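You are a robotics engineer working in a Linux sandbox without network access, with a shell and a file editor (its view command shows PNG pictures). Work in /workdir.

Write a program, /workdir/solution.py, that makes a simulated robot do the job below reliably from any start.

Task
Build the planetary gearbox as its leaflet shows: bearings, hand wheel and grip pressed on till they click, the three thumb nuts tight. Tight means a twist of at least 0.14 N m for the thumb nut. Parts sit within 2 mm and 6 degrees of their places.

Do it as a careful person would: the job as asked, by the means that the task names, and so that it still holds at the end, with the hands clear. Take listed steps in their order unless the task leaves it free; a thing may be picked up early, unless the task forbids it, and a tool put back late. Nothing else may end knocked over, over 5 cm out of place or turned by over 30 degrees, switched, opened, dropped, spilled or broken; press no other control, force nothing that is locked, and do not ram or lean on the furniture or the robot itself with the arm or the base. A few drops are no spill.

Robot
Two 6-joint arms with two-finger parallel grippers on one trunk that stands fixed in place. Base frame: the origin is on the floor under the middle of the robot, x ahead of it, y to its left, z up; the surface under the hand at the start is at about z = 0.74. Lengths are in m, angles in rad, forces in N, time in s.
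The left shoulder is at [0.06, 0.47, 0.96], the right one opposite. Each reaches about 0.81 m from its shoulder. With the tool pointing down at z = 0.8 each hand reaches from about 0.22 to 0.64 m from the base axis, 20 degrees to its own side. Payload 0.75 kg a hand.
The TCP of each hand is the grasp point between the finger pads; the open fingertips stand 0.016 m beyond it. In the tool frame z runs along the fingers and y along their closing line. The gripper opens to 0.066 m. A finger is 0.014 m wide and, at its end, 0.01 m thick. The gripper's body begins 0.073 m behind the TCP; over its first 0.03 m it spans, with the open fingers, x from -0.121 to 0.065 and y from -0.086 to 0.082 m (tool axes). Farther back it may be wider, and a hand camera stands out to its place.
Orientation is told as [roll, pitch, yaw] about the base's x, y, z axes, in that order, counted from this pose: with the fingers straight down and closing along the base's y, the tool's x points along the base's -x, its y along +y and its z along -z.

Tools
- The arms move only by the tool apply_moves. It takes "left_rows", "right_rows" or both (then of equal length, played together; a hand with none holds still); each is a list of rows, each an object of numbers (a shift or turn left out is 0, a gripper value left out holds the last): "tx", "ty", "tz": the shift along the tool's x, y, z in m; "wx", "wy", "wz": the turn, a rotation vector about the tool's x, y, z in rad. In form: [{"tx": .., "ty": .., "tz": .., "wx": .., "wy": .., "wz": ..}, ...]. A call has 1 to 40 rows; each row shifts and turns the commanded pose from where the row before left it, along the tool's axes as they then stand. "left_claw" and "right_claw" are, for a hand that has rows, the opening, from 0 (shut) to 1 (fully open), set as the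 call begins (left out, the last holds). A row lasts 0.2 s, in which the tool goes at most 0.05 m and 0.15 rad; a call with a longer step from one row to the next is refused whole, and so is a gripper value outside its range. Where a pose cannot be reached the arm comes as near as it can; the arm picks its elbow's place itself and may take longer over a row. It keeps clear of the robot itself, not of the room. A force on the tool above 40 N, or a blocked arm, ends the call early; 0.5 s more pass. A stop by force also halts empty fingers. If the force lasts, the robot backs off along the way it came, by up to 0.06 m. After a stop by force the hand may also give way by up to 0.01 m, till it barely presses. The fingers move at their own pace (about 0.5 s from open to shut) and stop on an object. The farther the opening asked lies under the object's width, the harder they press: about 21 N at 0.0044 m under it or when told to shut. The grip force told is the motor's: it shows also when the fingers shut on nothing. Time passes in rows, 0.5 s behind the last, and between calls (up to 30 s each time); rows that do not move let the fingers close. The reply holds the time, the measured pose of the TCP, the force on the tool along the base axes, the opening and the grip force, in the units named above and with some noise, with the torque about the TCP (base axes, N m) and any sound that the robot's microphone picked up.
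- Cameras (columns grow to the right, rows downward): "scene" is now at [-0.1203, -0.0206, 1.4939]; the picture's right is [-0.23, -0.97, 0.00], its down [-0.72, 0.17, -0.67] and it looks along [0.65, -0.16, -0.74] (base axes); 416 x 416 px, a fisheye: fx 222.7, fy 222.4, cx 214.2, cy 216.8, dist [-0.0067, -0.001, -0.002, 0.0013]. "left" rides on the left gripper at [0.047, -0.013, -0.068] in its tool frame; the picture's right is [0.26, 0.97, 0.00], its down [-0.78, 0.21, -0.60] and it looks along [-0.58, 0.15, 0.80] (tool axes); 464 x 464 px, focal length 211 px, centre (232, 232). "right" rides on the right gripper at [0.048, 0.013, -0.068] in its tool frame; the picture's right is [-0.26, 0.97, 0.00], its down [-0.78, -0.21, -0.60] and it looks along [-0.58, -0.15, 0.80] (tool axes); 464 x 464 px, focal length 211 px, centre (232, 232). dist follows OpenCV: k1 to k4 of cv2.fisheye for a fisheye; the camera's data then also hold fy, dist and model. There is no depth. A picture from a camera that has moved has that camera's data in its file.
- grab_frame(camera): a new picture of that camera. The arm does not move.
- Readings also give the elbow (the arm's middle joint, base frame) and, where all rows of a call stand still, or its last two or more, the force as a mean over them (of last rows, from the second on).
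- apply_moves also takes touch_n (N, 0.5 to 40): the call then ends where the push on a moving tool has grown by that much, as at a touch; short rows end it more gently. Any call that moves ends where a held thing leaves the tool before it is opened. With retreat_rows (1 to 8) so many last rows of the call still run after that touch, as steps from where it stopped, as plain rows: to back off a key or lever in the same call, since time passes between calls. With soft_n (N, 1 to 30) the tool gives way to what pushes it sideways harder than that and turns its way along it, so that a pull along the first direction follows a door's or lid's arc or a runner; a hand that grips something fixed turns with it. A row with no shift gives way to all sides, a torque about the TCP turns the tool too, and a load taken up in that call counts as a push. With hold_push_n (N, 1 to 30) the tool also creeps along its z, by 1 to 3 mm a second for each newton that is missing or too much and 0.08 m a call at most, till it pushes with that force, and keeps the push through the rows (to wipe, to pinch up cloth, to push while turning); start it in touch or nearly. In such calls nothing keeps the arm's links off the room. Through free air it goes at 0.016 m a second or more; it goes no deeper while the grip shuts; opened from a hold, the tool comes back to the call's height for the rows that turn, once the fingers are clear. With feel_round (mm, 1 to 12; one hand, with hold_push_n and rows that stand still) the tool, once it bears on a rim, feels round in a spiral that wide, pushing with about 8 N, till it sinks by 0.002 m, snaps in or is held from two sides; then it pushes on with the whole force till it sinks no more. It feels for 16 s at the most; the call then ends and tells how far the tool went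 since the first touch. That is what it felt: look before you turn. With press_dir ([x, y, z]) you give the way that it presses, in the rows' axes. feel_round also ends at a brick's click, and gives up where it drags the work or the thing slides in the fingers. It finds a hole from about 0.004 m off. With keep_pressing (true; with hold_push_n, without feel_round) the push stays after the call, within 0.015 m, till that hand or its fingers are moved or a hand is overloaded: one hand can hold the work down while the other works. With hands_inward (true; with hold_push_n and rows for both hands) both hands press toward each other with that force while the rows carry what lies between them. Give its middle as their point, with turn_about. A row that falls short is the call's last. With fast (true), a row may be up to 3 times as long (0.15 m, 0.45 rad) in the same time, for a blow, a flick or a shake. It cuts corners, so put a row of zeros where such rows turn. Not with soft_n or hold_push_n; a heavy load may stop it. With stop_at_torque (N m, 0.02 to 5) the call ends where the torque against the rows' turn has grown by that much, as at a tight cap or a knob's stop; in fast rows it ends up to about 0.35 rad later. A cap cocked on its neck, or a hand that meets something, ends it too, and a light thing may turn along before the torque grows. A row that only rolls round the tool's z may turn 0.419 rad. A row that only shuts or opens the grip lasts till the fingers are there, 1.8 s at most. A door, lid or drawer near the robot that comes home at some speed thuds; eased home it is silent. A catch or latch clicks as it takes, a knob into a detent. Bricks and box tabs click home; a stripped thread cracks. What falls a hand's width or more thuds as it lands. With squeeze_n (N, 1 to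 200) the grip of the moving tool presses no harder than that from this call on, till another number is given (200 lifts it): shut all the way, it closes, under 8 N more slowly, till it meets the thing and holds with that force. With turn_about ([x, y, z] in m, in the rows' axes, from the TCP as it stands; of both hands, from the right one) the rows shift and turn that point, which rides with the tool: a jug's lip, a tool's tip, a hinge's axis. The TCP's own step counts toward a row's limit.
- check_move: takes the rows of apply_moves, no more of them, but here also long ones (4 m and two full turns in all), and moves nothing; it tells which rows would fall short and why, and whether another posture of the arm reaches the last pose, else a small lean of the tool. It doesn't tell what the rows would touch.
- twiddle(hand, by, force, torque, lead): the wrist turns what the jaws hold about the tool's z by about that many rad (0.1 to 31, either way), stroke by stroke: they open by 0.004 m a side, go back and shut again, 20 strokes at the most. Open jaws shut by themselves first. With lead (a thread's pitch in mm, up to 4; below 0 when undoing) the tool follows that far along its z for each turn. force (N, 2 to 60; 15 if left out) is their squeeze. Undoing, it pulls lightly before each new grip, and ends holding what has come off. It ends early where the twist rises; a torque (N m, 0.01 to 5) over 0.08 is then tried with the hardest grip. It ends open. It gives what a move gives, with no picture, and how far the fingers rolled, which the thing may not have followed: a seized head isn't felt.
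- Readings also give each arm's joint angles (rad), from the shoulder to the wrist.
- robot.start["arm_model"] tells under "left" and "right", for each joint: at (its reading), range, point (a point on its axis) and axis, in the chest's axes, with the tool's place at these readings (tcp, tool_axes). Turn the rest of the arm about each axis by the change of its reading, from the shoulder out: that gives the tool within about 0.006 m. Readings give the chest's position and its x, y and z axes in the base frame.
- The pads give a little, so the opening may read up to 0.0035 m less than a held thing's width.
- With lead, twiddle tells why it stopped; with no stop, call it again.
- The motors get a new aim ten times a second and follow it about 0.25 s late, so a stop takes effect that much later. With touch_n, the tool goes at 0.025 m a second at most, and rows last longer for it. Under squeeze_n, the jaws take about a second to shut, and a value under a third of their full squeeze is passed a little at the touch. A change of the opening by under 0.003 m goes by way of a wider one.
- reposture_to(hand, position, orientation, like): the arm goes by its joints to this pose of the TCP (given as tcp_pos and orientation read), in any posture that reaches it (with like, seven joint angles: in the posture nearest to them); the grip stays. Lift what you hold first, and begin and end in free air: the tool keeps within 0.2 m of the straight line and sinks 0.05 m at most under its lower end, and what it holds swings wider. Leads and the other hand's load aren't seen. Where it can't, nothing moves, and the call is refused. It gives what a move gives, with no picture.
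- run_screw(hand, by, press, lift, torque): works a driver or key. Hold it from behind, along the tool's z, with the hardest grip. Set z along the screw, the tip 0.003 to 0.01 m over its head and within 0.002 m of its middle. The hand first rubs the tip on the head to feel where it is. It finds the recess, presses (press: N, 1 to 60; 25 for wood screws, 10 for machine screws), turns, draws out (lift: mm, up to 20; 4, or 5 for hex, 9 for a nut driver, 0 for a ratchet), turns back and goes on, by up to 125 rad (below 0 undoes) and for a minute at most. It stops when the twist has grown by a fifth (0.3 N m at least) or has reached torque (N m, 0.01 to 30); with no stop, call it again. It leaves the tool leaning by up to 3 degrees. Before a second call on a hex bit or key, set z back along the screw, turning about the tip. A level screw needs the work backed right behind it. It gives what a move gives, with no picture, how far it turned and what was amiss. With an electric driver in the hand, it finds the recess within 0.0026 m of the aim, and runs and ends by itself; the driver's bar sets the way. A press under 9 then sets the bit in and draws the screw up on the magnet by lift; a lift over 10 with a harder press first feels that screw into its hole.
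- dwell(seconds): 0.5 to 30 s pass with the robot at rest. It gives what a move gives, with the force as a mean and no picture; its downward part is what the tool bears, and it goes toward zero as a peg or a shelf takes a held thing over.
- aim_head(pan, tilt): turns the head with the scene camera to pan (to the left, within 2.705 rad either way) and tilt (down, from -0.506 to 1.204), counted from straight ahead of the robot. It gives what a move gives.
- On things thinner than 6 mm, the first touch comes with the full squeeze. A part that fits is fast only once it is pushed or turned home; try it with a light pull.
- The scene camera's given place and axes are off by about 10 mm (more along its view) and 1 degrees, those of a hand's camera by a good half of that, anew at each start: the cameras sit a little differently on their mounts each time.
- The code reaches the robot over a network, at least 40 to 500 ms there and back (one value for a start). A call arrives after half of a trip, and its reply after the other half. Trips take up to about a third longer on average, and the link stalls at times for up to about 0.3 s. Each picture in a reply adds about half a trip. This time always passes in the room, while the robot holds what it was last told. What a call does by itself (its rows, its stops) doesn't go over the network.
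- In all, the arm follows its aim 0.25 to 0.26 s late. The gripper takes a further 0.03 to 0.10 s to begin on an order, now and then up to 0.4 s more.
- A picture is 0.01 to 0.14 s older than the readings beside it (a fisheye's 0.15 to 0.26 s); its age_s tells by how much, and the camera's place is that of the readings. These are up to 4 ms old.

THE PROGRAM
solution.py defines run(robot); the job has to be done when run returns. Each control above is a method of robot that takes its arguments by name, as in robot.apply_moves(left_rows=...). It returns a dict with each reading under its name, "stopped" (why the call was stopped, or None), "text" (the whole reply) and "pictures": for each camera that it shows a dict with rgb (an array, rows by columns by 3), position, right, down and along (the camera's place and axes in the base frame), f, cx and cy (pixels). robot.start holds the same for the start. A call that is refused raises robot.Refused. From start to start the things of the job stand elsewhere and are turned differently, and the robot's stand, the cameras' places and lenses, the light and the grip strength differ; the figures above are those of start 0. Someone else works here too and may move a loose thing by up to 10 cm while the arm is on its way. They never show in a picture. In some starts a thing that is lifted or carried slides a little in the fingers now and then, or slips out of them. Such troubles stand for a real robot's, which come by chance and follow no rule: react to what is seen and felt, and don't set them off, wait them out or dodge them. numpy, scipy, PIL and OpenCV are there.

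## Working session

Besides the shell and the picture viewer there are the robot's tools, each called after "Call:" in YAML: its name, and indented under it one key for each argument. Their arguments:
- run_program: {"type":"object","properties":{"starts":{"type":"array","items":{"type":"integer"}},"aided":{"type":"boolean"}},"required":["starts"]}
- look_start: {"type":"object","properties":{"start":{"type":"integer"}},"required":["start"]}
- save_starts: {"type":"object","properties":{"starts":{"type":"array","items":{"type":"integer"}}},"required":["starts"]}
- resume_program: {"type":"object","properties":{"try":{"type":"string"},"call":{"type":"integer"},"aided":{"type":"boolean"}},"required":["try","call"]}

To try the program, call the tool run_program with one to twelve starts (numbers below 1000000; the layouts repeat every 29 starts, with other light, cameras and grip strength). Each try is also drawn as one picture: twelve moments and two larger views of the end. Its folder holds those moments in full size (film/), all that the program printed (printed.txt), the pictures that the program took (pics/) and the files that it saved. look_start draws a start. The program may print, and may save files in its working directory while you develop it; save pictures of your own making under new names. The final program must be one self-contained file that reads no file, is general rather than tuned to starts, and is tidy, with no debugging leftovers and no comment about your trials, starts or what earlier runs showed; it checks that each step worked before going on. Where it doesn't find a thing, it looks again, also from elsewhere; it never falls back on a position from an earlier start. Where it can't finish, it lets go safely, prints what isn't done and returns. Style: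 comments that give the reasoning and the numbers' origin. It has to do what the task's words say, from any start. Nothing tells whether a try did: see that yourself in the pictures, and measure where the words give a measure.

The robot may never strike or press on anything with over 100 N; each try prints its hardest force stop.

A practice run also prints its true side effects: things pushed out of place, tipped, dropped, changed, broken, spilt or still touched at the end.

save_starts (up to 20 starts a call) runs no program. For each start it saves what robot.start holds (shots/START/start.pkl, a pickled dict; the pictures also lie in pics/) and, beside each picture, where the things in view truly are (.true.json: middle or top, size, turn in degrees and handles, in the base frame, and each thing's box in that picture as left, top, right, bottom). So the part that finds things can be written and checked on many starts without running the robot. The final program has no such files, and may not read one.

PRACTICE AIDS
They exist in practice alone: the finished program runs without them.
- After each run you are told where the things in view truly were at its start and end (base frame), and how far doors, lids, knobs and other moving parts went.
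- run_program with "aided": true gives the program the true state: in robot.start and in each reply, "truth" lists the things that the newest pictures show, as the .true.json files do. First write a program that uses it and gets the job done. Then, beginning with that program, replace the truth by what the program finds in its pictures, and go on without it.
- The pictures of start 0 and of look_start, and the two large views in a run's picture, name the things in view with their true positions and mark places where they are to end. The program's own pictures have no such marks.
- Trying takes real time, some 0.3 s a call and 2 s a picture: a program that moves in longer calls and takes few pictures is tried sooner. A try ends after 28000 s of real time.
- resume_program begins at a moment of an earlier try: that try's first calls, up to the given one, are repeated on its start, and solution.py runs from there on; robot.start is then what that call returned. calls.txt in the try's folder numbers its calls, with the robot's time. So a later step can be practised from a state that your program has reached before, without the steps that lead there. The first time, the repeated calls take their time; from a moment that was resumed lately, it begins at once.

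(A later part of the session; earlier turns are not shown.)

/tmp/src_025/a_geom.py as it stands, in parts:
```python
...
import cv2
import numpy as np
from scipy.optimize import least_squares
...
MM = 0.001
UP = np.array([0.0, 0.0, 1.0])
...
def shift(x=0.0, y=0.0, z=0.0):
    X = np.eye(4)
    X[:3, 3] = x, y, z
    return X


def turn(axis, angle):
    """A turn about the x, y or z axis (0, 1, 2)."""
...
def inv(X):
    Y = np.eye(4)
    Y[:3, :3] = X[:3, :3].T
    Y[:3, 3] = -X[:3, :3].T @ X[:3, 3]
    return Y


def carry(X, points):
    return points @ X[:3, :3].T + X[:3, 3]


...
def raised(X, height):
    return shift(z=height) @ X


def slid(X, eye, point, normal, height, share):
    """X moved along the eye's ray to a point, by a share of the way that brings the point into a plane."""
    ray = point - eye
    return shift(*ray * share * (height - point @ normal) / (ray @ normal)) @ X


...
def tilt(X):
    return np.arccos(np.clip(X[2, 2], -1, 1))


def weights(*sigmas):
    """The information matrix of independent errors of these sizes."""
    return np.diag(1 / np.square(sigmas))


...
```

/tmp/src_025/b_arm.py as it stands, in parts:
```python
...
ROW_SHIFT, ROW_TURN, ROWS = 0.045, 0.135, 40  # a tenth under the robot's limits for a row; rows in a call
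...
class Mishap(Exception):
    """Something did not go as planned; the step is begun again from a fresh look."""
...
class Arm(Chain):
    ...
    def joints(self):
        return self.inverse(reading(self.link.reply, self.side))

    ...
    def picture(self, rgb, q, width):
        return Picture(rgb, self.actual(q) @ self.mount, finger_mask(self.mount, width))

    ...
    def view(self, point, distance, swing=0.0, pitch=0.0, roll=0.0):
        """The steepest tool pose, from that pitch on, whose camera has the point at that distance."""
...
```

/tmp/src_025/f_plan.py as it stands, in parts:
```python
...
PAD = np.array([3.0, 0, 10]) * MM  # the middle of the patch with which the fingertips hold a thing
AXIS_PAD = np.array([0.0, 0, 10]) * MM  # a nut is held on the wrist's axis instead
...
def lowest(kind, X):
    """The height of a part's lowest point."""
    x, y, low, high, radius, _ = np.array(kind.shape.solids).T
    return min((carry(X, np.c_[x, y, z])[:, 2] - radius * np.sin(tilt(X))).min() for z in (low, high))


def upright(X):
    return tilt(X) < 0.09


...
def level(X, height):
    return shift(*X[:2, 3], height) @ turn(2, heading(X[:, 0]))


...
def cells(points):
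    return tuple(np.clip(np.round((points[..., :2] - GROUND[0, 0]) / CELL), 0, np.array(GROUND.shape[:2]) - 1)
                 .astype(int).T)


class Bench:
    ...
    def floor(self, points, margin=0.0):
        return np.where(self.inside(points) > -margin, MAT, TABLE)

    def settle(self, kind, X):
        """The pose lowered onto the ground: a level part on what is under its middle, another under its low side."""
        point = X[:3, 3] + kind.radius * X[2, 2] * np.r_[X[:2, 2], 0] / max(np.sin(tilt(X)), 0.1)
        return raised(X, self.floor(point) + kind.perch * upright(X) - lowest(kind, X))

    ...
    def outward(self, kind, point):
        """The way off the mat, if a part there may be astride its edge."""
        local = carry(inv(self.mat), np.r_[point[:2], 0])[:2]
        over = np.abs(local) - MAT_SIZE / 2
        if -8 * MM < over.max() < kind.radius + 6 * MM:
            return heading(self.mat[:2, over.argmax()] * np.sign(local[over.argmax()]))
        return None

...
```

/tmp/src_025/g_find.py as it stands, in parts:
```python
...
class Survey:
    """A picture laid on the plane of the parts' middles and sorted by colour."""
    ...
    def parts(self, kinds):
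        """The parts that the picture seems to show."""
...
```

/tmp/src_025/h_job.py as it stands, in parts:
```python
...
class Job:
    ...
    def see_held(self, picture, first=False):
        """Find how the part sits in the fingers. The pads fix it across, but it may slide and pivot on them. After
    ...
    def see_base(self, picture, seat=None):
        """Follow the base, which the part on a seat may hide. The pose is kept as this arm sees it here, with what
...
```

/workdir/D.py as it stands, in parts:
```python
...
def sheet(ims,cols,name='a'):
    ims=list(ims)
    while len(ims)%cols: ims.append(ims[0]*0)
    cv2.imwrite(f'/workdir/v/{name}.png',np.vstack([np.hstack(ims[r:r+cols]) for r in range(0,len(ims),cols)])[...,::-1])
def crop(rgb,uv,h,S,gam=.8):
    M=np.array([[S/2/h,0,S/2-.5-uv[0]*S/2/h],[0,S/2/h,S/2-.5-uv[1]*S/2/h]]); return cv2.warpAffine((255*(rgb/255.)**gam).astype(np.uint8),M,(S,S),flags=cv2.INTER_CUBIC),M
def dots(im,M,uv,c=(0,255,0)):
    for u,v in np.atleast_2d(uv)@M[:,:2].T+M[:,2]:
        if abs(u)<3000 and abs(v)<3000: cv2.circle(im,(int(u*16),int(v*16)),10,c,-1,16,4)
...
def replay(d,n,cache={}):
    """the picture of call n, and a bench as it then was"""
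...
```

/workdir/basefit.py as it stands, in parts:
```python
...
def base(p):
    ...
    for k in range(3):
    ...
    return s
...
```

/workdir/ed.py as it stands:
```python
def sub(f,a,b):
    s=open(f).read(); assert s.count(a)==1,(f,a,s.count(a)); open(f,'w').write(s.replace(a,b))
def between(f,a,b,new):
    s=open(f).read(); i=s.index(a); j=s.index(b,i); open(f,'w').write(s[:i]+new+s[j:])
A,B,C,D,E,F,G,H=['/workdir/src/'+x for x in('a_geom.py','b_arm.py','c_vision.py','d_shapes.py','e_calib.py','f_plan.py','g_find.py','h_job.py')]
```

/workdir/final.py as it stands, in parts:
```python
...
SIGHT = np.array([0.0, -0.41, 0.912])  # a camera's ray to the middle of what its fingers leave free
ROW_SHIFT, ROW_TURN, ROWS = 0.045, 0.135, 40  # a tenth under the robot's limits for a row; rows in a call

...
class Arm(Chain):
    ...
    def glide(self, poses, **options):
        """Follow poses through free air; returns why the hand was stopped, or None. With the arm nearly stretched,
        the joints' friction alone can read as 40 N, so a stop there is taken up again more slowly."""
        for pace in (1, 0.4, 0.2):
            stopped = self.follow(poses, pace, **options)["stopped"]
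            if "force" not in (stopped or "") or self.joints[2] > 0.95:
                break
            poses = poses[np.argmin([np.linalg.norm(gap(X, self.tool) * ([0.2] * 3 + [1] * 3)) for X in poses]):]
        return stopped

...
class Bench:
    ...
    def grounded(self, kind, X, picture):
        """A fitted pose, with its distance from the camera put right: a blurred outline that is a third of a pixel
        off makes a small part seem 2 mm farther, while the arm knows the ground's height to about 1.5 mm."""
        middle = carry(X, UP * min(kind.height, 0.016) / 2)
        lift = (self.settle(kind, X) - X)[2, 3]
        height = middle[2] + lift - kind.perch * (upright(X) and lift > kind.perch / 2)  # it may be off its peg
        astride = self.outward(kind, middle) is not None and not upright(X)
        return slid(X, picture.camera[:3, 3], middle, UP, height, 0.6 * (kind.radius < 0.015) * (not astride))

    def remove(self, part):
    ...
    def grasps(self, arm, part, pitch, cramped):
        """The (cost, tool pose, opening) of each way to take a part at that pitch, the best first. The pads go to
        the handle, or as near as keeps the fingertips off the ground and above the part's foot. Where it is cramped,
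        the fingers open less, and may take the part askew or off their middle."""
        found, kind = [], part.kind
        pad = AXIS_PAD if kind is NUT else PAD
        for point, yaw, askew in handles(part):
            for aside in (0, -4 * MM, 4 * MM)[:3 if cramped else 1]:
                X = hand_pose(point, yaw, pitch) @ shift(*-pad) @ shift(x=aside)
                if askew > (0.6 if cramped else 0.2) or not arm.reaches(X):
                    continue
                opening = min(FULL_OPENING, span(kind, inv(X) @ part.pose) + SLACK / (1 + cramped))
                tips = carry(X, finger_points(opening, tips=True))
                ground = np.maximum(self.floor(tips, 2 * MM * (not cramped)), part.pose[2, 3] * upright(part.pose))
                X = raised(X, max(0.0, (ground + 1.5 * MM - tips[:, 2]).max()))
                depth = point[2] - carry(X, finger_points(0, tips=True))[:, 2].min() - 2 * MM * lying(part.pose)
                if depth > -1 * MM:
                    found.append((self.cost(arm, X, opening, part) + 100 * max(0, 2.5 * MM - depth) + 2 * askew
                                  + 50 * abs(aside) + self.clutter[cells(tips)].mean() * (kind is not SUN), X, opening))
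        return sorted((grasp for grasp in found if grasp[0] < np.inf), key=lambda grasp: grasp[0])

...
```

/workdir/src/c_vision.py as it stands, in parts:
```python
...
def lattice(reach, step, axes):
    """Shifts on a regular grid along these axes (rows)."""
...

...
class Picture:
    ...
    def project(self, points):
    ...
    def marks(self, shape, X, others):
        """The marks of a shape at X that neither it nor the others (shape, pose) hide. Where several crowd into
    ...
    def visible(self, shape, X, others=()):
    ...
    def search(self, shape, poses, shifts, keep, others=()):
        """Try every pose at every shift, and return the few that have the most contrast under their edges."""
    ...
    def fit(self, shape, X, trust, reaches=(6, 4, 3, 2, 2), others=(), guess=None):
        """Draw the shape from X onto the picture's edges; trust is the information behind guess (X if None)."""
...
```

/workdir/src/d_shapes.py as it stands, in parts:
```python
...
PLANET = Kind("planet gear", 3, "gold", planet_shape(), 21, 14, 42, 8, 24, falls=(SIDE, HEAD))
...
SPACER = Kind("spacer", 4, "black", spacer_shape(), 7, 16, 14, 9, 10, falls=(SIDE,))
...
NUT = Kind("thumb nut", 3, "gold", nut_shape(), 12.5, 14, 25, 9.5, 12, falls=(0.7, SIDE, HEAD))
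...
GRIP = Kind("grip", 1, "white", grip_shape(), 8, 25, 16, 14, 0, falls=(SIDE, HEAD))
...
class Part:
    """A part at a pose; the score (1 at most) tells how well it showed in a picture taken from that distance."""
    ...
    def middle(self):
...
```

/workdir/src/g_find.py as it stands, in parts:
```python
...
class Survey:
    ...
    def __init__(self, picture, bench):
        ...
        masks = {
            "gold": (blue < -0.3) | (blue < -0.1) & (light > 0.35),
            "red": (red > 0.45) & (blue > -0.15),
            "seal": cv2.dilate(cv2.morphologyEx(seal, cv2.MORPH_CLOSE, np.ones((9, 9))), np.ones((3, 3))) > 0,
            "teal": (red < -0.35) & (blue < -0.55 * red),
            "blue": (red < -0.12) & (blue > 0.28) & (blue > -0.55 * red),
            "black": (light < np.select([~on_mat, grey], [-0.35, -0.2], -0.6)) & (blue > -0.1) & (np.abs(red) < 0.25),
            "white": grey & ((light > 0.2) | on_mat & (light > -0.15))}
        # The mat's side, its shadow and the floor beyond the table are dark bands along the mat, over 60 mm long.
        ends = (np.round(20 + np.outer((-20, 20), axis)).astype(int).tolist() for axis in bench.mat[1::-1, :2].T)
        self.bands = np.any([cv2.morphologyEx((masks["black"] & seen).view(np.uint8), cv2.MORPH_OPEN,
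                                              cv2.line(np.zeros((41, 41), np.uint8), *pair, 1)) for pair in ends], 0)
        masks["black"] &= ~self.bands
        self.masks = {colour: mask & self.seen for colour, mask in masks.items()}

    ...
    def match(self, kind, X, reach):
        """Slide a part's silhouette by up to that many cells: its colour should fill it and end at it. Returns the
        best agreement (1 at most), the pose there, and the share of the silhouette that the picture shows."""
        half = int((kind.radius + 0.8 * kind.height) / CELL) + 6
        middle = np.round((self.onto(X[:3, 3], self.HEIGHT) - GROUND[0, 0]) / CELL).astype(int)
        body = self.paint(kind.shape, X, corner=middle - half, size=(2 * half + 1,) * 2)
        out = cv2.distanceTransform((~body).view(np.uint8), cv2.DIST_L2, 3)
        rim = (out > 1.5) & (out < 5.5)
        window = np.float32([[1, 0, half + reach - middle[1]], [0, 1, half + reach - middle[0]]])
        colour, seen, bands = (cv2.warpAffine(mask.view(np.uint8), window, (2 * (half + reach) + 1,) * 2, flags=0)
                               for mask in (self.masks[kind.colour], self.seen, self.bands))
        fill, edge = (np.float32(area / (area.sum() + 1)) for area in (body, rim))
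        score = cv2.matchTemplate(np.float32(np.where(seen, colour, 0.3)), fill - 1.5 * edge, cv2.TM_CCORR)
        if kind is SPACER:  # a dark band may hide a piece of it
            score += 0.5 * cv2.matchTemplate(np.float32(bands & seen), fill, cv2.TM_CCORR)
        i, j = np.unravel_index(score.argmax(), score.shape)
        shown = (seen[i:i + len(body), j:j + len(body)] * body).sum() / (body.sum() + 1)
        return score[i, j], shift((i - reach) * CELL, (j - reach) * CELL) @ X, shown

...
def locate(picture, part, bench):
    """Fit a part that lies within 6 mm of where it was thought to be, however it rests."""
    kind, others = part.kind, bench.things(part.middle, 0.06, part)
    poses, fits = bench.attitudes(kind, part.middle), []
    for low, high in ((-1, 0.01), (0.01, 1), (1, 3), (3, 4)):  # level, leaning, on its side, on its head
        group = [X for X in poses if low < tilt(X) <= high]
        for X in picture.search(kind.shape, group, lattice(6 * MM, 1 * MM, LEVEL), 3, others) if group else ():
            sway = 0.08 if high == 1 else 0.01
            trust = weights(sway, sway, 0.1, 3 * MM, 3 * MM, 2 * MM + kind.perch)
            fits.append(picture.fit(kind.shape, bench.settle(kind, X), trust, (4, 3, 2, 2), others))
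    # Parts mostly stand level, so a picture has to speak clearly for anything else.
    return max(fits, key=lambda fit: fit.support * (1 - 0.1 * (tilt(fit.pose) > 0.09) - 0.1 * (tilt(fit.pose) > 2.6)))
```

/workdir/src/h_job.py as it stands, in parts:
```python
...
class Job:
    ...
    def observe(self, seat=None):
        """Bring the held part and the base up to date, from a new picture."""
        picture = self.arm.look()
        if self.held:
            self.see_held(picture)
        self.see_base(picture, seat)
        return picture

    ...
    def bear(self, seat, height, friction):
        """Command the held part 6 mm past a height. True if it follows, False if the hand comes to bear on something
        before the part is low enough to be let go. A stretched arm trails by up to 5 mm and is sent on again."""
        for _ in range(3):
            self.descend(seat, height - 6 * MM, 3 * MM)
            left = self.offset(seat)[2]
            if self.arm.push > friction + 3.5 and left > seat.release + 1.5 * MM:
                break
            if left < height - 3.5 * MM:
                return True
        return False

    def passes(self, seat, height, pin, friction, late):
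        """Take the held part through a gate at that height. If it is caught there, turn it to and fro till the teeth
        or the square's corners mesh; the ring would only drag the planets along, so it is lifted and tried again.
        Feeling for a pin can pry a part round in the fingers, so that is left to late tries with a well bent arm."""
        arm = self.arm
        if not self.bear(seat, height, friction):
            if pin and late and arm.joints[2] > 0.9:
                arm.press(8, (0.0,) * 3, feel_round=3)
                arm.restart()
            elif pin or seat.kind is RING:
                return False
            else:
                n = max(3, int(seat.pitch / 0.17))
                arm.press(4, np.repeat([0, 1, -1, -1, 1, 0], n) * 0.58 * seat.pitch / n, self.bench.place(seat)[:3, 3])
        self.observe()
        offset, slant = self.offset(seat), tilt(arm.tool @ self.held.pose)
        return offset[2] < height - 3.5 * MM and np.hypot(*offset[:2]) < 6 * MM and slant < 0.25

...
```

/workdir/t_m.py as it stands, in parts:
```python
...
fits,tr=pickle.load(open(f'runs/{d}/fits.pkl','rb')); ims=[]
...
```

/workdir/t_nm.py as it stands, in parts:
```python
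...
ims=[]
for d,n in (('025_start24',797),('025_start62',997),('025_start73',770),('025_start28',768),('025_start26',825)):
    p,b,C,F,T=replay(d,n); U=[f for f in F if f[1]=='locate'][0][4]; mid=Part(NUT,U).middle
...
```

View /workdir/v/a.png

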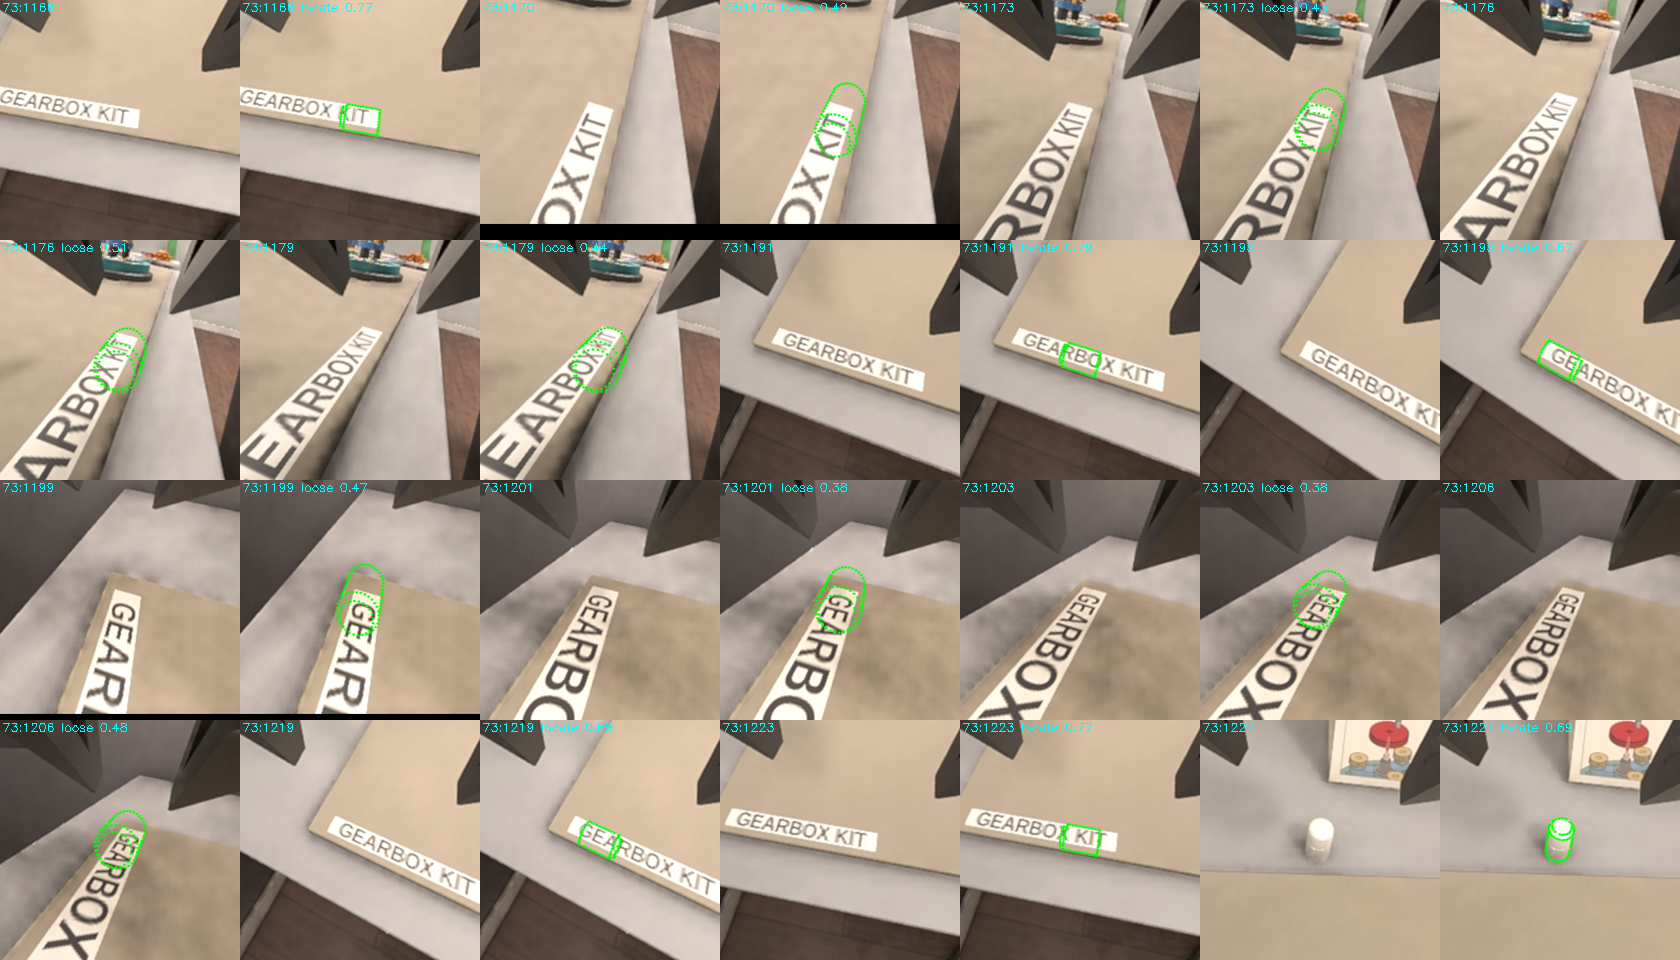

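```bash
cd /workdir && cat t_su.py t_m.py | cut -c1-250; PYTHONPATH=. python3 - <<'E'
from ed import *
between(G,'''        # The mat's side, its shadow''','''        self.masks = {colour''','''        # The mat's side, its shadow and the floor beyond the table are dark bands along the mat, over 60 mm long. The
        # label near its edge is a white one, once the letters are filled in.
        ends = (np.round(20 + np.outer((-20, 20), axis)).astype(int).tolist() for axis in bench.mat[1::-1, :2].T)
        lines = [cv2.line(np.zeros((41, 41), np.uint8), *pair, 1) for pair in ends]
        label = (masks["white"] & seen & (np.abs(self.inside - 0.012) < 0.016)).view(np.uint8)
        self.bands = {}
        for kind, mask in ((SPACER, (masks["black"] & seen).view(np.uint8)),
                           (GRIP, cv2.morphologyEx(label, cv2.MORPH_CLOSE, np.ones((5, 5))))):
            self.bands[kind] = np.any([cv2.morphologyEx(mask, cv2.MORPH_OPEN, line) for line in lines], 0) & self.seen
            masks[kind.colour] &= ~self.bands[kind]
''')
sub(G,'''        colour, seen, bands = (cv2.warpAffine(mask.view(np.uint8), window, (2 * (half + reach) + 1,) * 2, flags=0)
                               for mask in (self.masks[kind.colour], self.seen, self.bands))
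''','''        colour, seen, bands = (cv2.warpAffine(mask.view(np.uint8), window, (2 * (half + reach) + 1,) * 2, flags=0)
                               for mask in (self.masks[kind.colour], self.seen, self.bands.get(kind, self.seen)))
''')
sub(G,'''        if kind is SPACER:  # a dark band may hide a piece of it
            score += 0.5 * cv2.matchTemplate(np.float32(bands & seen), fill, cv2.TM_CCORR)''','''        if kind in self.bands:  # a band of its colour may hide a piece of it
            score += 0.5 * cv2.matchTemplate(np.float32(bands), fill, cv2.TM_CCORR)''')
sub(G,'''            fits.append(picture.fit(kind.shape, bench.settle(kind, X), trust, (4, 3, 2, 2), others))
''','''            fit = picture.fit(kind.shape, bench.settle(kind, X), trust, (4, 3, 2, 2), others)
            fits += [fit] * (abs(tilt(fit.pose) - tilt(X)) < 0.2 or not fits)  # else it rests on nothing
''')
E
cat > t_lb.py <<'E'
from D import *
ims=[]
for d,n in (('025_start73',1166),('025_start73',1195),('025_start24',1292),('025_start63',1080),('025_start63',1114),('025_start24',1319),('025_start73',1227),('025_start24',797)):
    p,b,C,F,T=replay(d,n); s=Survey(p,b); print(d,n,[(mm_.round(3).tolist(),round(float(q.score),2),int(np.degrees(tilt(q.pose)))) for q in s.parts([GRIP]) for mm_ in [q.middle[:2]]])
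    im=np.dstack([s.masks['white']*255,s.bands[GRIP]*255,s.seen*60]).astype(np.uint8); c=cells(F[0][4][:3,3]); im=np.pad(im,((90,90),(90,90),(0,0)))[c[0]:c[0]+180,c[1]:c[1]+180]
    ims.append(label(cv2.resize(im,(300,300),interpolation=0),d))
sheet(ims,4)
E
python3 t_lb.py
```

```text
"""first survey of logged runs against the truth: t_su.py 022 024"""
from rp import *
import sys
from multiprocessing import Pool
TK={'sun gear':SUN,'planet gear':PLANET,'ball bearing':BEARING,'ring gear':RING,'spacer':SPACER,'three-armed carrier':CARRIER,'thumb nut':NUT,'hand wheel':WHEEL,'crank grip':GRIP}
def one(d):
    cv2.setNumThreads(1)
    job,R,picture,order,later=calibrated(d); b=job.bench; T=[]
    for name,k,r in R.trace[:69]:
        for t in r.get('truth') or []:
            if t['name'] in TK and not any(u['name']==t['name'] and np.linalg.norm(np.subtract(u['centre'],t['centre']))<.005 for u in T): T.append(t)
    for n in order: note(picture(n),b)
    low=[];used=set()
    for t in T:
        c=[p for p in b.loose if p.kind.name==TK[t['name']].name and np.hypot(*(p.middle[:2]-t['centre'][:2]))<.025]; used|={id(p) for p in c}
        s=max([p.score for p in c],default=0)
        if s<.7: low.append('%s(%d,%d)t%d:%d'%(t['name'].split()[-1][:4]if 'gear' not in t['name'] else t['name'][:3],t['centre'][0]*100,t['centre'][1]*100,t['tilt'],s*100))
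    false=['%s(%d,%d):%d'%(p.kind.name[:4],*p.middle[:2]*100,p.score*100) for p in b.loose if id(p) not in used and p.score>(.35 if p.kind is SPACER else .6) and p.kind is not BEARING]
    return d[1:3]+'_'+d[9:]+' '+' '.join(low)+' | '+' '.join(false)
if __name__=='__main__':
    ds=[p.split('/')[1] for r in sys.argv[1:] for p in sorted(glob.glob(f'runs/{r}_start*/out.txt'))]
    with Pool(2) as P:
        for l in P.imap(one,ds): print(l[:190])
"""survey masks around a point: t_m.py RUN_startN x y call..."""
from rp import *
import sys
d=sys.argv[1]; x,y=map(float,sys.argv[2:4]); job,R,picture,order,later=calibrated(d); b=job.bench
print('mat',b.mat[:2,3],heading(b.mat[:,0]),'local',carry(inv(b.mat),np.array([x,y,MAT])))
fits,tr=pickle.load(open(f'runs/{d}/fits.pkl','rb')); ims=[]
for n,t in enumerate(tr,1):
    if t[0]!='grab_frame' or n>int(sys.argv[4]) or n<int(sys.argv[5] if len(sys.argv)>5 else 0): continue
    arm=[a for a in job.arms if a.side==t[1]['camera']][0]; r=[u[2] for u in tr[:n] if 'left_tcp_pos' in u[2]][-1]
    p=arm.picture(cv2.imread(pic_file(d,n,tr))[...,::-1].copy(),arm.inverse(reading(r,arm.side)),r[arm.side+'_grip_width'])
    P=np.array([x,y,MAT]); uv=p.project(P)
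    if not p.clear(uv) or np.linalg.norm(P-p.camera[:3,3])>.36: continue
    v=Survey(p,b); i,j=cells(P); logs,_=overhead(p,v.HEIGHT); pad=lambda a:np.pad(a,((50,50),(50,50))+((0,0),)*(a.ndim-2))[i:i+100,j:j+100]
    im=np.clip(np.exp(pad(logs)),0,255).astype(np.uint8); m=np.zeros_like(im); m[pad(v.seen)]=60; m[pad(v.masks['black'])]=(200,0,0); m[pad(v.masks['white'])]=255
    F=[q for q in v.parts([SUN,SPACER]) if np.hypot(*(q.middle-P)[:2])<.03]
    ims.append(label(cv2.resize(np.vstack([m,im]),None,fx=2,fy=2,interpolation=0),'%d %s'%(n,[(q.kind.name[:2],round(float(q.score),2)) for q in F])))
sheet(ims[:16],8)
025_start73 1166 []
025_start73 1195 []
025_start24 1292 []
025_start63 1080 []
025_start63 1114 [([0.466, -0.34], 0.86, 0), ([0.41, -0.291], 0.4, 0), ([0.41, -0.24], 0.31, 0), ([0.411, -0.459], 0.34, 90)]
025_start24 1319 [([0.532, -0.332], 0.86, 0), ([0.684, -0.396], 0.42, 90), ([0.47, -0.457], 0.31, 90), ([0.684, -0.395], 0.37, 90)]
025_start73 1227 [([0.632, 0.31], 0.55, 0), ([0.697, 0.253], 0.07, 90), ([0.699, 0.281], 0.11, 90), ([0.702, 0.281], 0.11, 90)]
025_start24 797 [([0.298, 0.333], 0.44, 0), ([0.298, 0.283], 0.53, 90), ([0.298, 0.269], 0.48, 90)]
```

View /workdir/v/a.png

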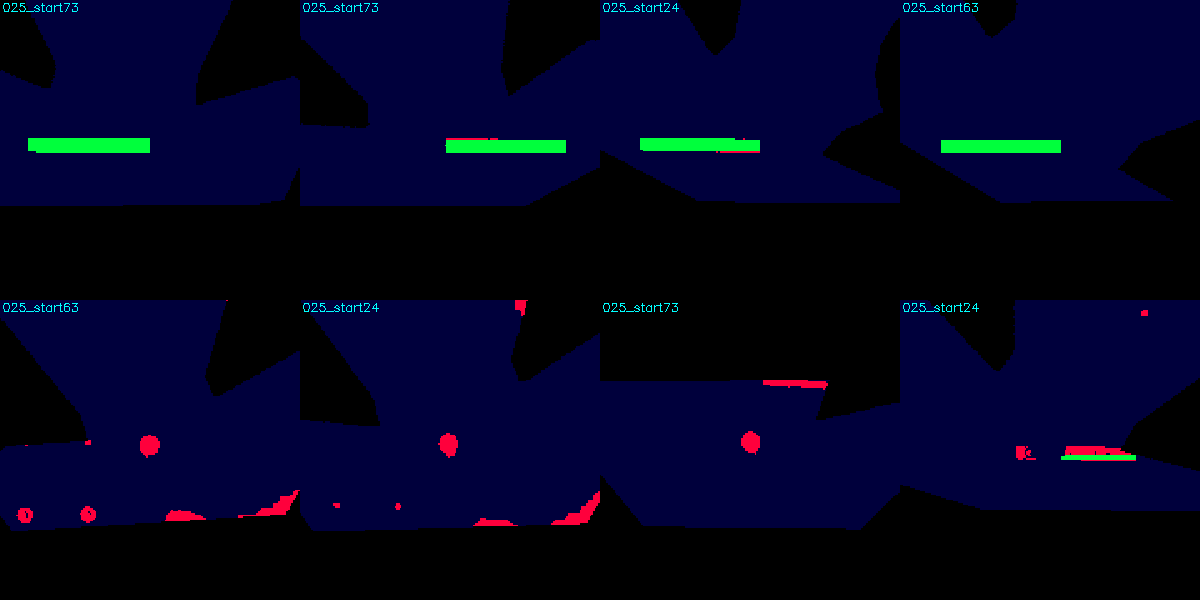

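```bash
cd /workdir && cat t_sl.py | cut -c1-260; python3 t_sl.py 022 024 025 2>&1 | cut -c1-200 | tail -40
```

```text
"""where things left the fingers"""
import sys,glob,pickle,numpy as np,re
for r in sys.argv[1:]:
    for f in sorted(glob.glob(f'runs/{r}_start*/fits.pkl')):
        fits,tr=pickle.load(open(f,'rb')); ctx=pickle.load(open(f.replace('fits','ctx'),'rb')) if glob.glob(f.replace('fits','ctx')) else {}
        for side in('left','right'):
            prev=None; claw=1; t0=0
            for n,(nm,k,r_) in enumerate(tr,1):
                if side+'_grip_width' not in r_: continue
                if side+'_claw' in k: claw=k[side+'_claw']; t0=r_['time']; n0=n
                w=r_[side+'_grip_width']
                if prev and claw==0 and side+'_claw' not in k and prev[0]>.005 and w<.6*prev[0]:
                    c=[ctx[m] for m in ctx if m<=n]; b=c[-1]['base'][:2,3] if c else 0; p=np.array(r_[side+'_tcp_pos'])
                    print(f[5:-9],n,'(+%d)'%(n-n0),'w%.0f'%(prev[0]*1e3),'%.0fs'%(r_['time']-t0),'z%.0f>%.0f'%(prev[1][2]*1e3,p[2]*1e3),'from base %.0f>%.0f'%(np.linalg.norm(prev[1][:2]-b)*1e3,np.linalg.norm(p[:2]-b)*1e3),'left' in (r_['stopped'] or '').split(
                prev=w,np.array(r_[side+'_tcp_pos'])
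022_start15 896 (+3) w24 4s z806>902 from base 143>42 True
022_start3 780 (+1) w16 1s z820>820 from base 43>49 True
022_start3 1010 (+1) w24 3s z821>824 from base 41>33 True
022_start3 1031 (+1) w24 3s z822>824 from base 41>33 True
022_start3 846 (+1) w24 2s z821>817 from base 37>43 True
022_start37 929 (+1) w19 4s z821>822 from base 21>28 False
022_start37 1321 (+1) w24 2s z818>818 from base 39>54 True
022_start37 1025 (+1) w16 4s z817>816 from base 24>40 False
022_start37 1047 (+1) w22 2s z814>815 from base 48>69 True
022_start40 332 (+3) w20 3s z808>879 from base 153>154 True
022_start40 803 (+3) w15 5s z806>911 from base 186>104 True
022_start45 868 (+3) w23 4s z809>919 from base 192>131 True
024_start43 485 (+3) w12 5s z807>899 from base 371>155 True
024_start46 1024 (+3) w23 4s z802>931 from base 172>176 True
024_start46 1103 (+3) w23 4s z791>921 from base 172>175 True
025_start23 1120 (+3) w53 3s z807>814 from base 133>131 True
025_start24 407 (+3) w16 3s z806>810 from base 269>269 True
025_start24 658 (+1) w14 2s z775>818 from base 224>224 False
025_start24 878 (+1) w23 2s z824>826 from base 45>54 True
025_start24 929 (+3) w24 4s z804>922 from base 306>300 True
025_start26 1096 (+1) w52 2s z763>806 from base 154>154 True
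025_start62 900 (+1) w24 1s z766>805 from base 324>325 False
025_start62 1007 (+1) w23 1s z765>801 from base 291>292 False
```

```bash
cd /workdir && PYTHONPATH=. python3 - <<'E'
from ed import *
sub(H,'''        if self.held:
            self.see_held(picture)
        self.see_base(picture, seat)
''','''        if self.held and self.see_held(picture).share < 0.45 * self.held.score and self.held.kind is not PLANET:
            raise Mishap(f"the {self.held.kind.name} no longer shows as it was held")
        self.see_base(picture, seat)
''')
sub(H,'''        """Bring the held part and the base up to date, from a new picture."""''','''        """Bring the held part and the base up to date, from a new picture. A planet is apt to show poorly among the
        other gears."""''')
sub(H,'''            if self.arm.push > friction + 3.5 and left > seat.release + 1.5 * MM:
                break
''','''            stopped = self.link.reply["stopped"] and self.arm.joints[2] > STRETCHED
            if (stopped or self.arm.push > friction + 3.5) and left > seat.release + 1.5 * MM:
                break
''')
sub(B,'''self.joints[2] > 0.95:''','''self.joints[2] > STRETCHED:''')
sub(B,'''ROW_SHIFT, ROW_TURN''','''STRETCHED = 0.95  # with less bend at the elbow, the joints' friction alone can read as 40 N
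ROW_SHIFT, ROW_TURN''')
sub(B,'''returns why the hand was stopped, or None. With the arm nearly stretched,
        the joints' friction alone can read as 40 N, so a stop there is taken up again more slowly."""''','''returns why the hand was stopped, or None. A stop by force with the arm
        nearly stretched is taken up again more slowly."""''')
sub(H,'''arm.joints[2] > 0.9:''','''arm.joints[2] > STRETCHED:''')
sub(F,'''        astride = self.outward(kind, middle) is not None and not upright(X)
        return slid(X, picture.camera[:3, 3], middle, UP, height, 0.6 * (kind.radius < 0.015) * (not astride))
''','''        aloft = self.aboard(middle) or self.outward(kind, middle) is not None and not upright(X)
        return slid(X, picture.camera[:3, 3], middle, UP, height, 0.6 * (kind.radius < 0.015) * (not aloft))

    def aboard(self, point):
        """Whether a point is over the base."""
        return np.hypot(*(point - self.base[:3, 3])[:2]) < 0.075
''')
sub(F,'''                ground = np.maximum(self.floor(tips, 2 * MM * (not cramped)), part.pose[2, 3] * upright(part.pose))
''','''                ground = np.maximum(self.floor(tips, 2 * MM * (not cramped)), foot)
''')
sub(F,'''        pad = AXIS_PAD if kind is NUT else PAD
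        for point, yaw''','''        pad = AXIS_PAD if kind is NUT else PAD
        foot = part.pose[2, 3] if upright(part.pose) else lowest(kind, part.pose) * self.aboard(part.middle)
        for point, yaw''')
E
python3 lg.py 025_start22 420-480 | cut -c1-150; grep -n "def slid" -A8 src/a_geom.py; grep -n "^def \|^[A-Z_]* =" src/a_geom.py src/e_calib.py; R=025 H=130 S=330 C=6 python3 ov2.py 22:439 22:443 22:447 2>&1 | tail -3
```

```text
424 line_up [ 0.1 0.7 52.1] lean0.28 q2 1.73
426 ! ['the left: [-0.0013, -0.0013, -0.0053]']
427 see_held [ 5.1 0.1 16.5] t0.9 f55.9 sh0.24
427 passes True gate41 [ 2. -1.4 36.2] F+8.5
434 sight [0. 0. 0.] t0.0 y-1 sh0.00
438 sight [ 0. 0.5 17.2] t0.3 y-1 sh0.12
442 sight [0. 0. 0.] t0.0 y-0 sh0.00
455 tamp 10 N felt 0.4
459 sight [ 0.7 0.8 32.6] t4.1 y-0 sh0.27
463 sight [-0.2 -0.1 21. ] t0.3 y-1 sh0.17
467 sight [0. 0. 0.] t0.0 y-0 sh0.00
471 plan left lean0.30 z26.7
the ball bearing would not go on
the ring gear would not go on
the ball bearing is no longer where it was
the ball bearing is no longer where it was
the ball bearing is no longer where it was
the ball bearing is no longer where it was
Stopped: no ball bearing was found. Not fitted: ball bearing, thumb nut, thumb nut, thumb nut, spacer, hand wheel, grip
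72:def slid(X, eye, point, normal, height, share):
73-    """X moved along the eye's ray to a point, by a share of the way that brings the point into a plane."""
74-    ray = point - eye
75-    return shift(*ray * share * (height - point @ normal) / (ray @ normal)) @ X
76-
77-
78-def wrap(angle, period=2 * np.pi):
79-    return (angle + period / 2) % period - period / 2
80-
src/a_geom.py:19:MM = 0.001
src/a_geom.py:20:UP = np.array([0.0, 0.0, 1.0])
src/a_geom.py:25:def shift(x=0.0, y=0.0, z=0.0):
src/a_geom.py:31:def turn(axis, angle):
src/a_geom.py:41:def inv(X):
src/a_geom.py:48:def carry(X, points):
src/a_geom.py:52:def nudge(X, step):
src/a_geom.py:60:def gap(A, B):
src/a_geom.py:68:def raised(X, height):
src/a_geom.py:72:def slid(X, eye, point, normal, height, share):
src/a_geom.py:78:def wrap(angle, period=2 * np.pi):
src/a_geom.py:82:def heading(vector):
src/a_geom.py:86:def polar(radius, angle):
src/a_geom.py:90:def tilt(X):
src/a_geom.py:94:def weights(*sigmas):
src/a_geom.py:99:def weights_in(frame, X, *sigmas):
src/a_geom.py:107:DOWN = turn(1, np.pi)  # the tool at roll = pitch = yaw = 0
src/a_geom.py:115:JOINT_LOW = np.array([-2.97, -1.73, 0.12, -2.97, -1.75, -2.97])
src/a_geom.py:116:JOINT_HIGH = np.array([2.97, 1.19, 3.02, 2.97, 2.11, 2.97])
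src/e_calib.py:5:CELL = 1.5 * MM
src/e_calib.py:6:GROUND = np.dstack(np.mgrid[0.2:0.76:CELL, -0.52:0.68:CELL])  # as much of the table as the arms reach
src/e_calib.py:10:def overhead(picture, height):
src/e_calib.py:18:def tint(logs):
src/e_calib.py:23:def correlate(image, kernel):
src/e_calib.py:27:def spot_base(picture):
src/e_calib.py:46:def root(information, floor):
src/e_calib.py:52:def calibrate(arms, fingers, sightings, base):
src/e_calib.py:79:def sight_base(picture, X):
src/e_calib.py:103:def measure_arms(arms, shots, fingers, base):
    (fits,trace),ctx=cache[d]; C=ctx[n]; SH={k.name:k for k in KINDS}; b=Bench(); b.base=C['base']; b.lay_out(C['mat'])
                                 ~~~^^^
KeyError: 439
```

```bash
cd /workdir && cat >> src/g_find.py <<'E'


def fallen(views, kind, bench):
    """The likeliest part that lies on the gearbox but on no pin, from pictures whose cameras are given in the base's
    frame. One picture leaves its distance open, so each guess is slid along its ray to where the others agree."""
    others, half = [(bench.gearbox, np.eye(4))], min(kind.height, 0.025) / 2
    slopes = np.arange(1, 5 if kind in (SPACER, BEARING) else 8) * np.pi / 8
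    rests = [turn(2, yaw) @ turn(1, slope) @ shift(z=-half)
             for slope, yaw in [(0, 0), (HEAD, 0)] + [(slope, yaw) for slope in slopes for yaw in YAWS[::3]]]
    tops = {12 * MM} | {seat.pose[2, 3] + seat.kind.height for seat in bench.fitted if seat.kind in (PLANET, CARRIER)}
    guesses, found = [], []
    for view, top, tile in product(views[:2], tops, lattice(0.048, 0.048, LEVEL)):
        poses = [shift(*tile[:2], top - lowest(kind, X)) @ X for X in rests]
        for X in view.search(kind.shape, poses, lattice(0.024, 1.5 * MM, LEVEL), 3):
            guesses.append((view.fit(kind.shape, X, weights(0.15, 0.15, 0.15, *[4 * MM] * 3), (3, 2, 2)), view))
    pins = [Part(kind, raised(seat.pose, rise)) for seat in bench.fitted for rise in (0, 0.01)]
    for fit, view in sorted(guesses, key=lambda guess: -guess[0].support):
        X, trust = fit.pose, weights(0.15, 0.15, 0.15, *[4 * MM] * 3)
        middle = carry(X, UP * half)
        if len(found) == 25 or np.linalg.norm(middle[:2] - np.r_[POSTS * MM, [(0, 0)]], axis=1).min() < 6 * MM:
            continue
        ray = np.outer(np.arange(-0.1, 0.1, 0.005), middle - view.camera[:3, 3])
        X, = views[view is views[0]].search(kind.shape, [X], ray, 1)
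        for picture in views:
            fit = picture.fit(kind.shape, X, trust, (3, 2, 2), others)
            X, trust = fit.pose, trust + fit.information / 4
        fits = [picture.fit(kind.shape, X, weights(0.03, 0.03, 0.03, *[0.7 * MM] * 3), (2, 2), others) for picture in views]
        whole = sum(len(picture.marks(kind.shape, X, ())) for picture in views)
        found.append((sum(max(0, fit.support) for fit in fits) / whole, X, [round(fit.share, 2) for fit in fits]))
    return sorted(found, key=lambda f: -f[0])
E
sed -n 1,22p src/a_geom.py; sed -i 's/^import numpy as np/from itertools import product\n\n&/' src/a_geom.py; sed -n 10,20p src/a_geom.py; cat dev.py
cat > t_st.py <<'E'
"""fallen() on logged pictures: t_st.py RUN_startN kind n1 n2 n3"""
from D import *
import sys,time
def test(d,kind,ns,show=3):
    views=[]
    for n in ns:
        p,b,C,F,T=replay(d,n); B=[f for f in F if f[1]=='base'][-1][4]; p.camera=inv(level(B,B[2,3]))@p.camera; views.append(p)
    c=time.process_time(); R=fallen(views,kind,b); ims=[]; seen=[]
    for s,X,sh in R:
        m=Part(kind,X).middle
        if any(np.linalg.norm(m-q)<.005 for q in seen): continue
        seen.append(m); print(d,kind.name,'%.2f'%s,(m*1e3).round(1),'t%.0f'%np.degrees(tilt(X)),[float(x) for x in sh],'cpu%.0f'%(time.process_time()-c))
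        for p in views:
            im,M=crop(p.rgb,p.project(m),60,240); dots(im,M,p.project(carry(X,p.visible(kind.shape,X,[(b.gearbox,np.eye(4))])[0]))); ims.append(label(im,'%.2f'%s))
        if len(seen)>=show: break
    return ims
if __name__=='__main__':
    ims=[]
    for k in sys.argv[2].split(','): ims+=test(sys.argv[1],eval(k),list(map(int,sys.argv[3:])),2)
    sheet(ims,6)
E
python3 t_st.py 025_start22 BEARING,SPACER,NUT,GRIP 434 438 442
```

```text
"""Builds the planetary gearbox, part by part in the leaflet's order.

The parts fit with less than a millimetre of play, while the arms' readings are off by many millimetres and degrees.
So everything is measured with the hand cameras, by fitting the parts' known shapes to the edges in a picture:

1. Pictures of the base from many postures calibrate each arm and its camera.
2. The loose parts are found by colour, and each is looked at closely just before it is taken.
3. Over its seat, the held part and the base are fitted in one picture, so that the arm's errors cancel.
4. Before the next part is fetched, the last must be seen or felt at its height, heard to click, or take the twist.

Whatever goes amiss raises a Mishap, after which the hand is emptied and the step is begun again from a fresh look.
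Lengths are in m and angles in rad unless marked otherwise.
"""
import cv2
import numpy as np
from scipy.optimize import least_squares
from scipy.spatial.transform import Rotation

MM = 0.001
UP = np.array([0.0, 0.0, 1.0])



Whatever goes amiss raises a Mishap, after which the hand is emptied and the step is begun again from a fresh look.
Lengths are in m and angles in rad unless marked otherwise.
"""
import cv2
from itertools import product

import numpy as np
from scipy.optimize import least_squares
from scipy.spatial.transform import Rotation

import glob,pickle,os,time,traceback
exec(''.join(open(f).read() for f in sorted(glob.glob('/workdir/src/*.py'))))
np.set_printoptions(precision=2,suppress=True,linewidth=220)
025_start22 ball bearing 0.44 [ 1.7 25.7 29.8] t1 [1.0, 1.0, 1.0] cpu27
025_start22 ball bearing 0.18 [ 6.5 23.9 31.2] t95 [0.97, 0.72, 0.19] cpu27
025_start22 spacer 0.28 [ 3.5 28.5 33.4] t49 [0.68, 0.53, 0.6] cpu40
025_start22 spacer 0.28 [ 9.1 25.8 26.9] t39 [0.66, 0.75, 0.44] cpu40
025_start22 thumb nut 0.23 [35.6  4.5 26. ] t170 [0.74, 0.67, 0.58] cpu91
025_start22 thumb nut 0.16 [ 0.5 25.7 31.3] t176 [0.51, 0.48, 0.51] cpu91
025_start22 grip 0.29 [11.6 24.1 22.8] t40 [0.78, 0.57, 0.61] cpu69
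025_start22 grip 0.24 [ 2.5 25.9 30.4] t38 [0.71, 0.72, 0.54] cpu69
```

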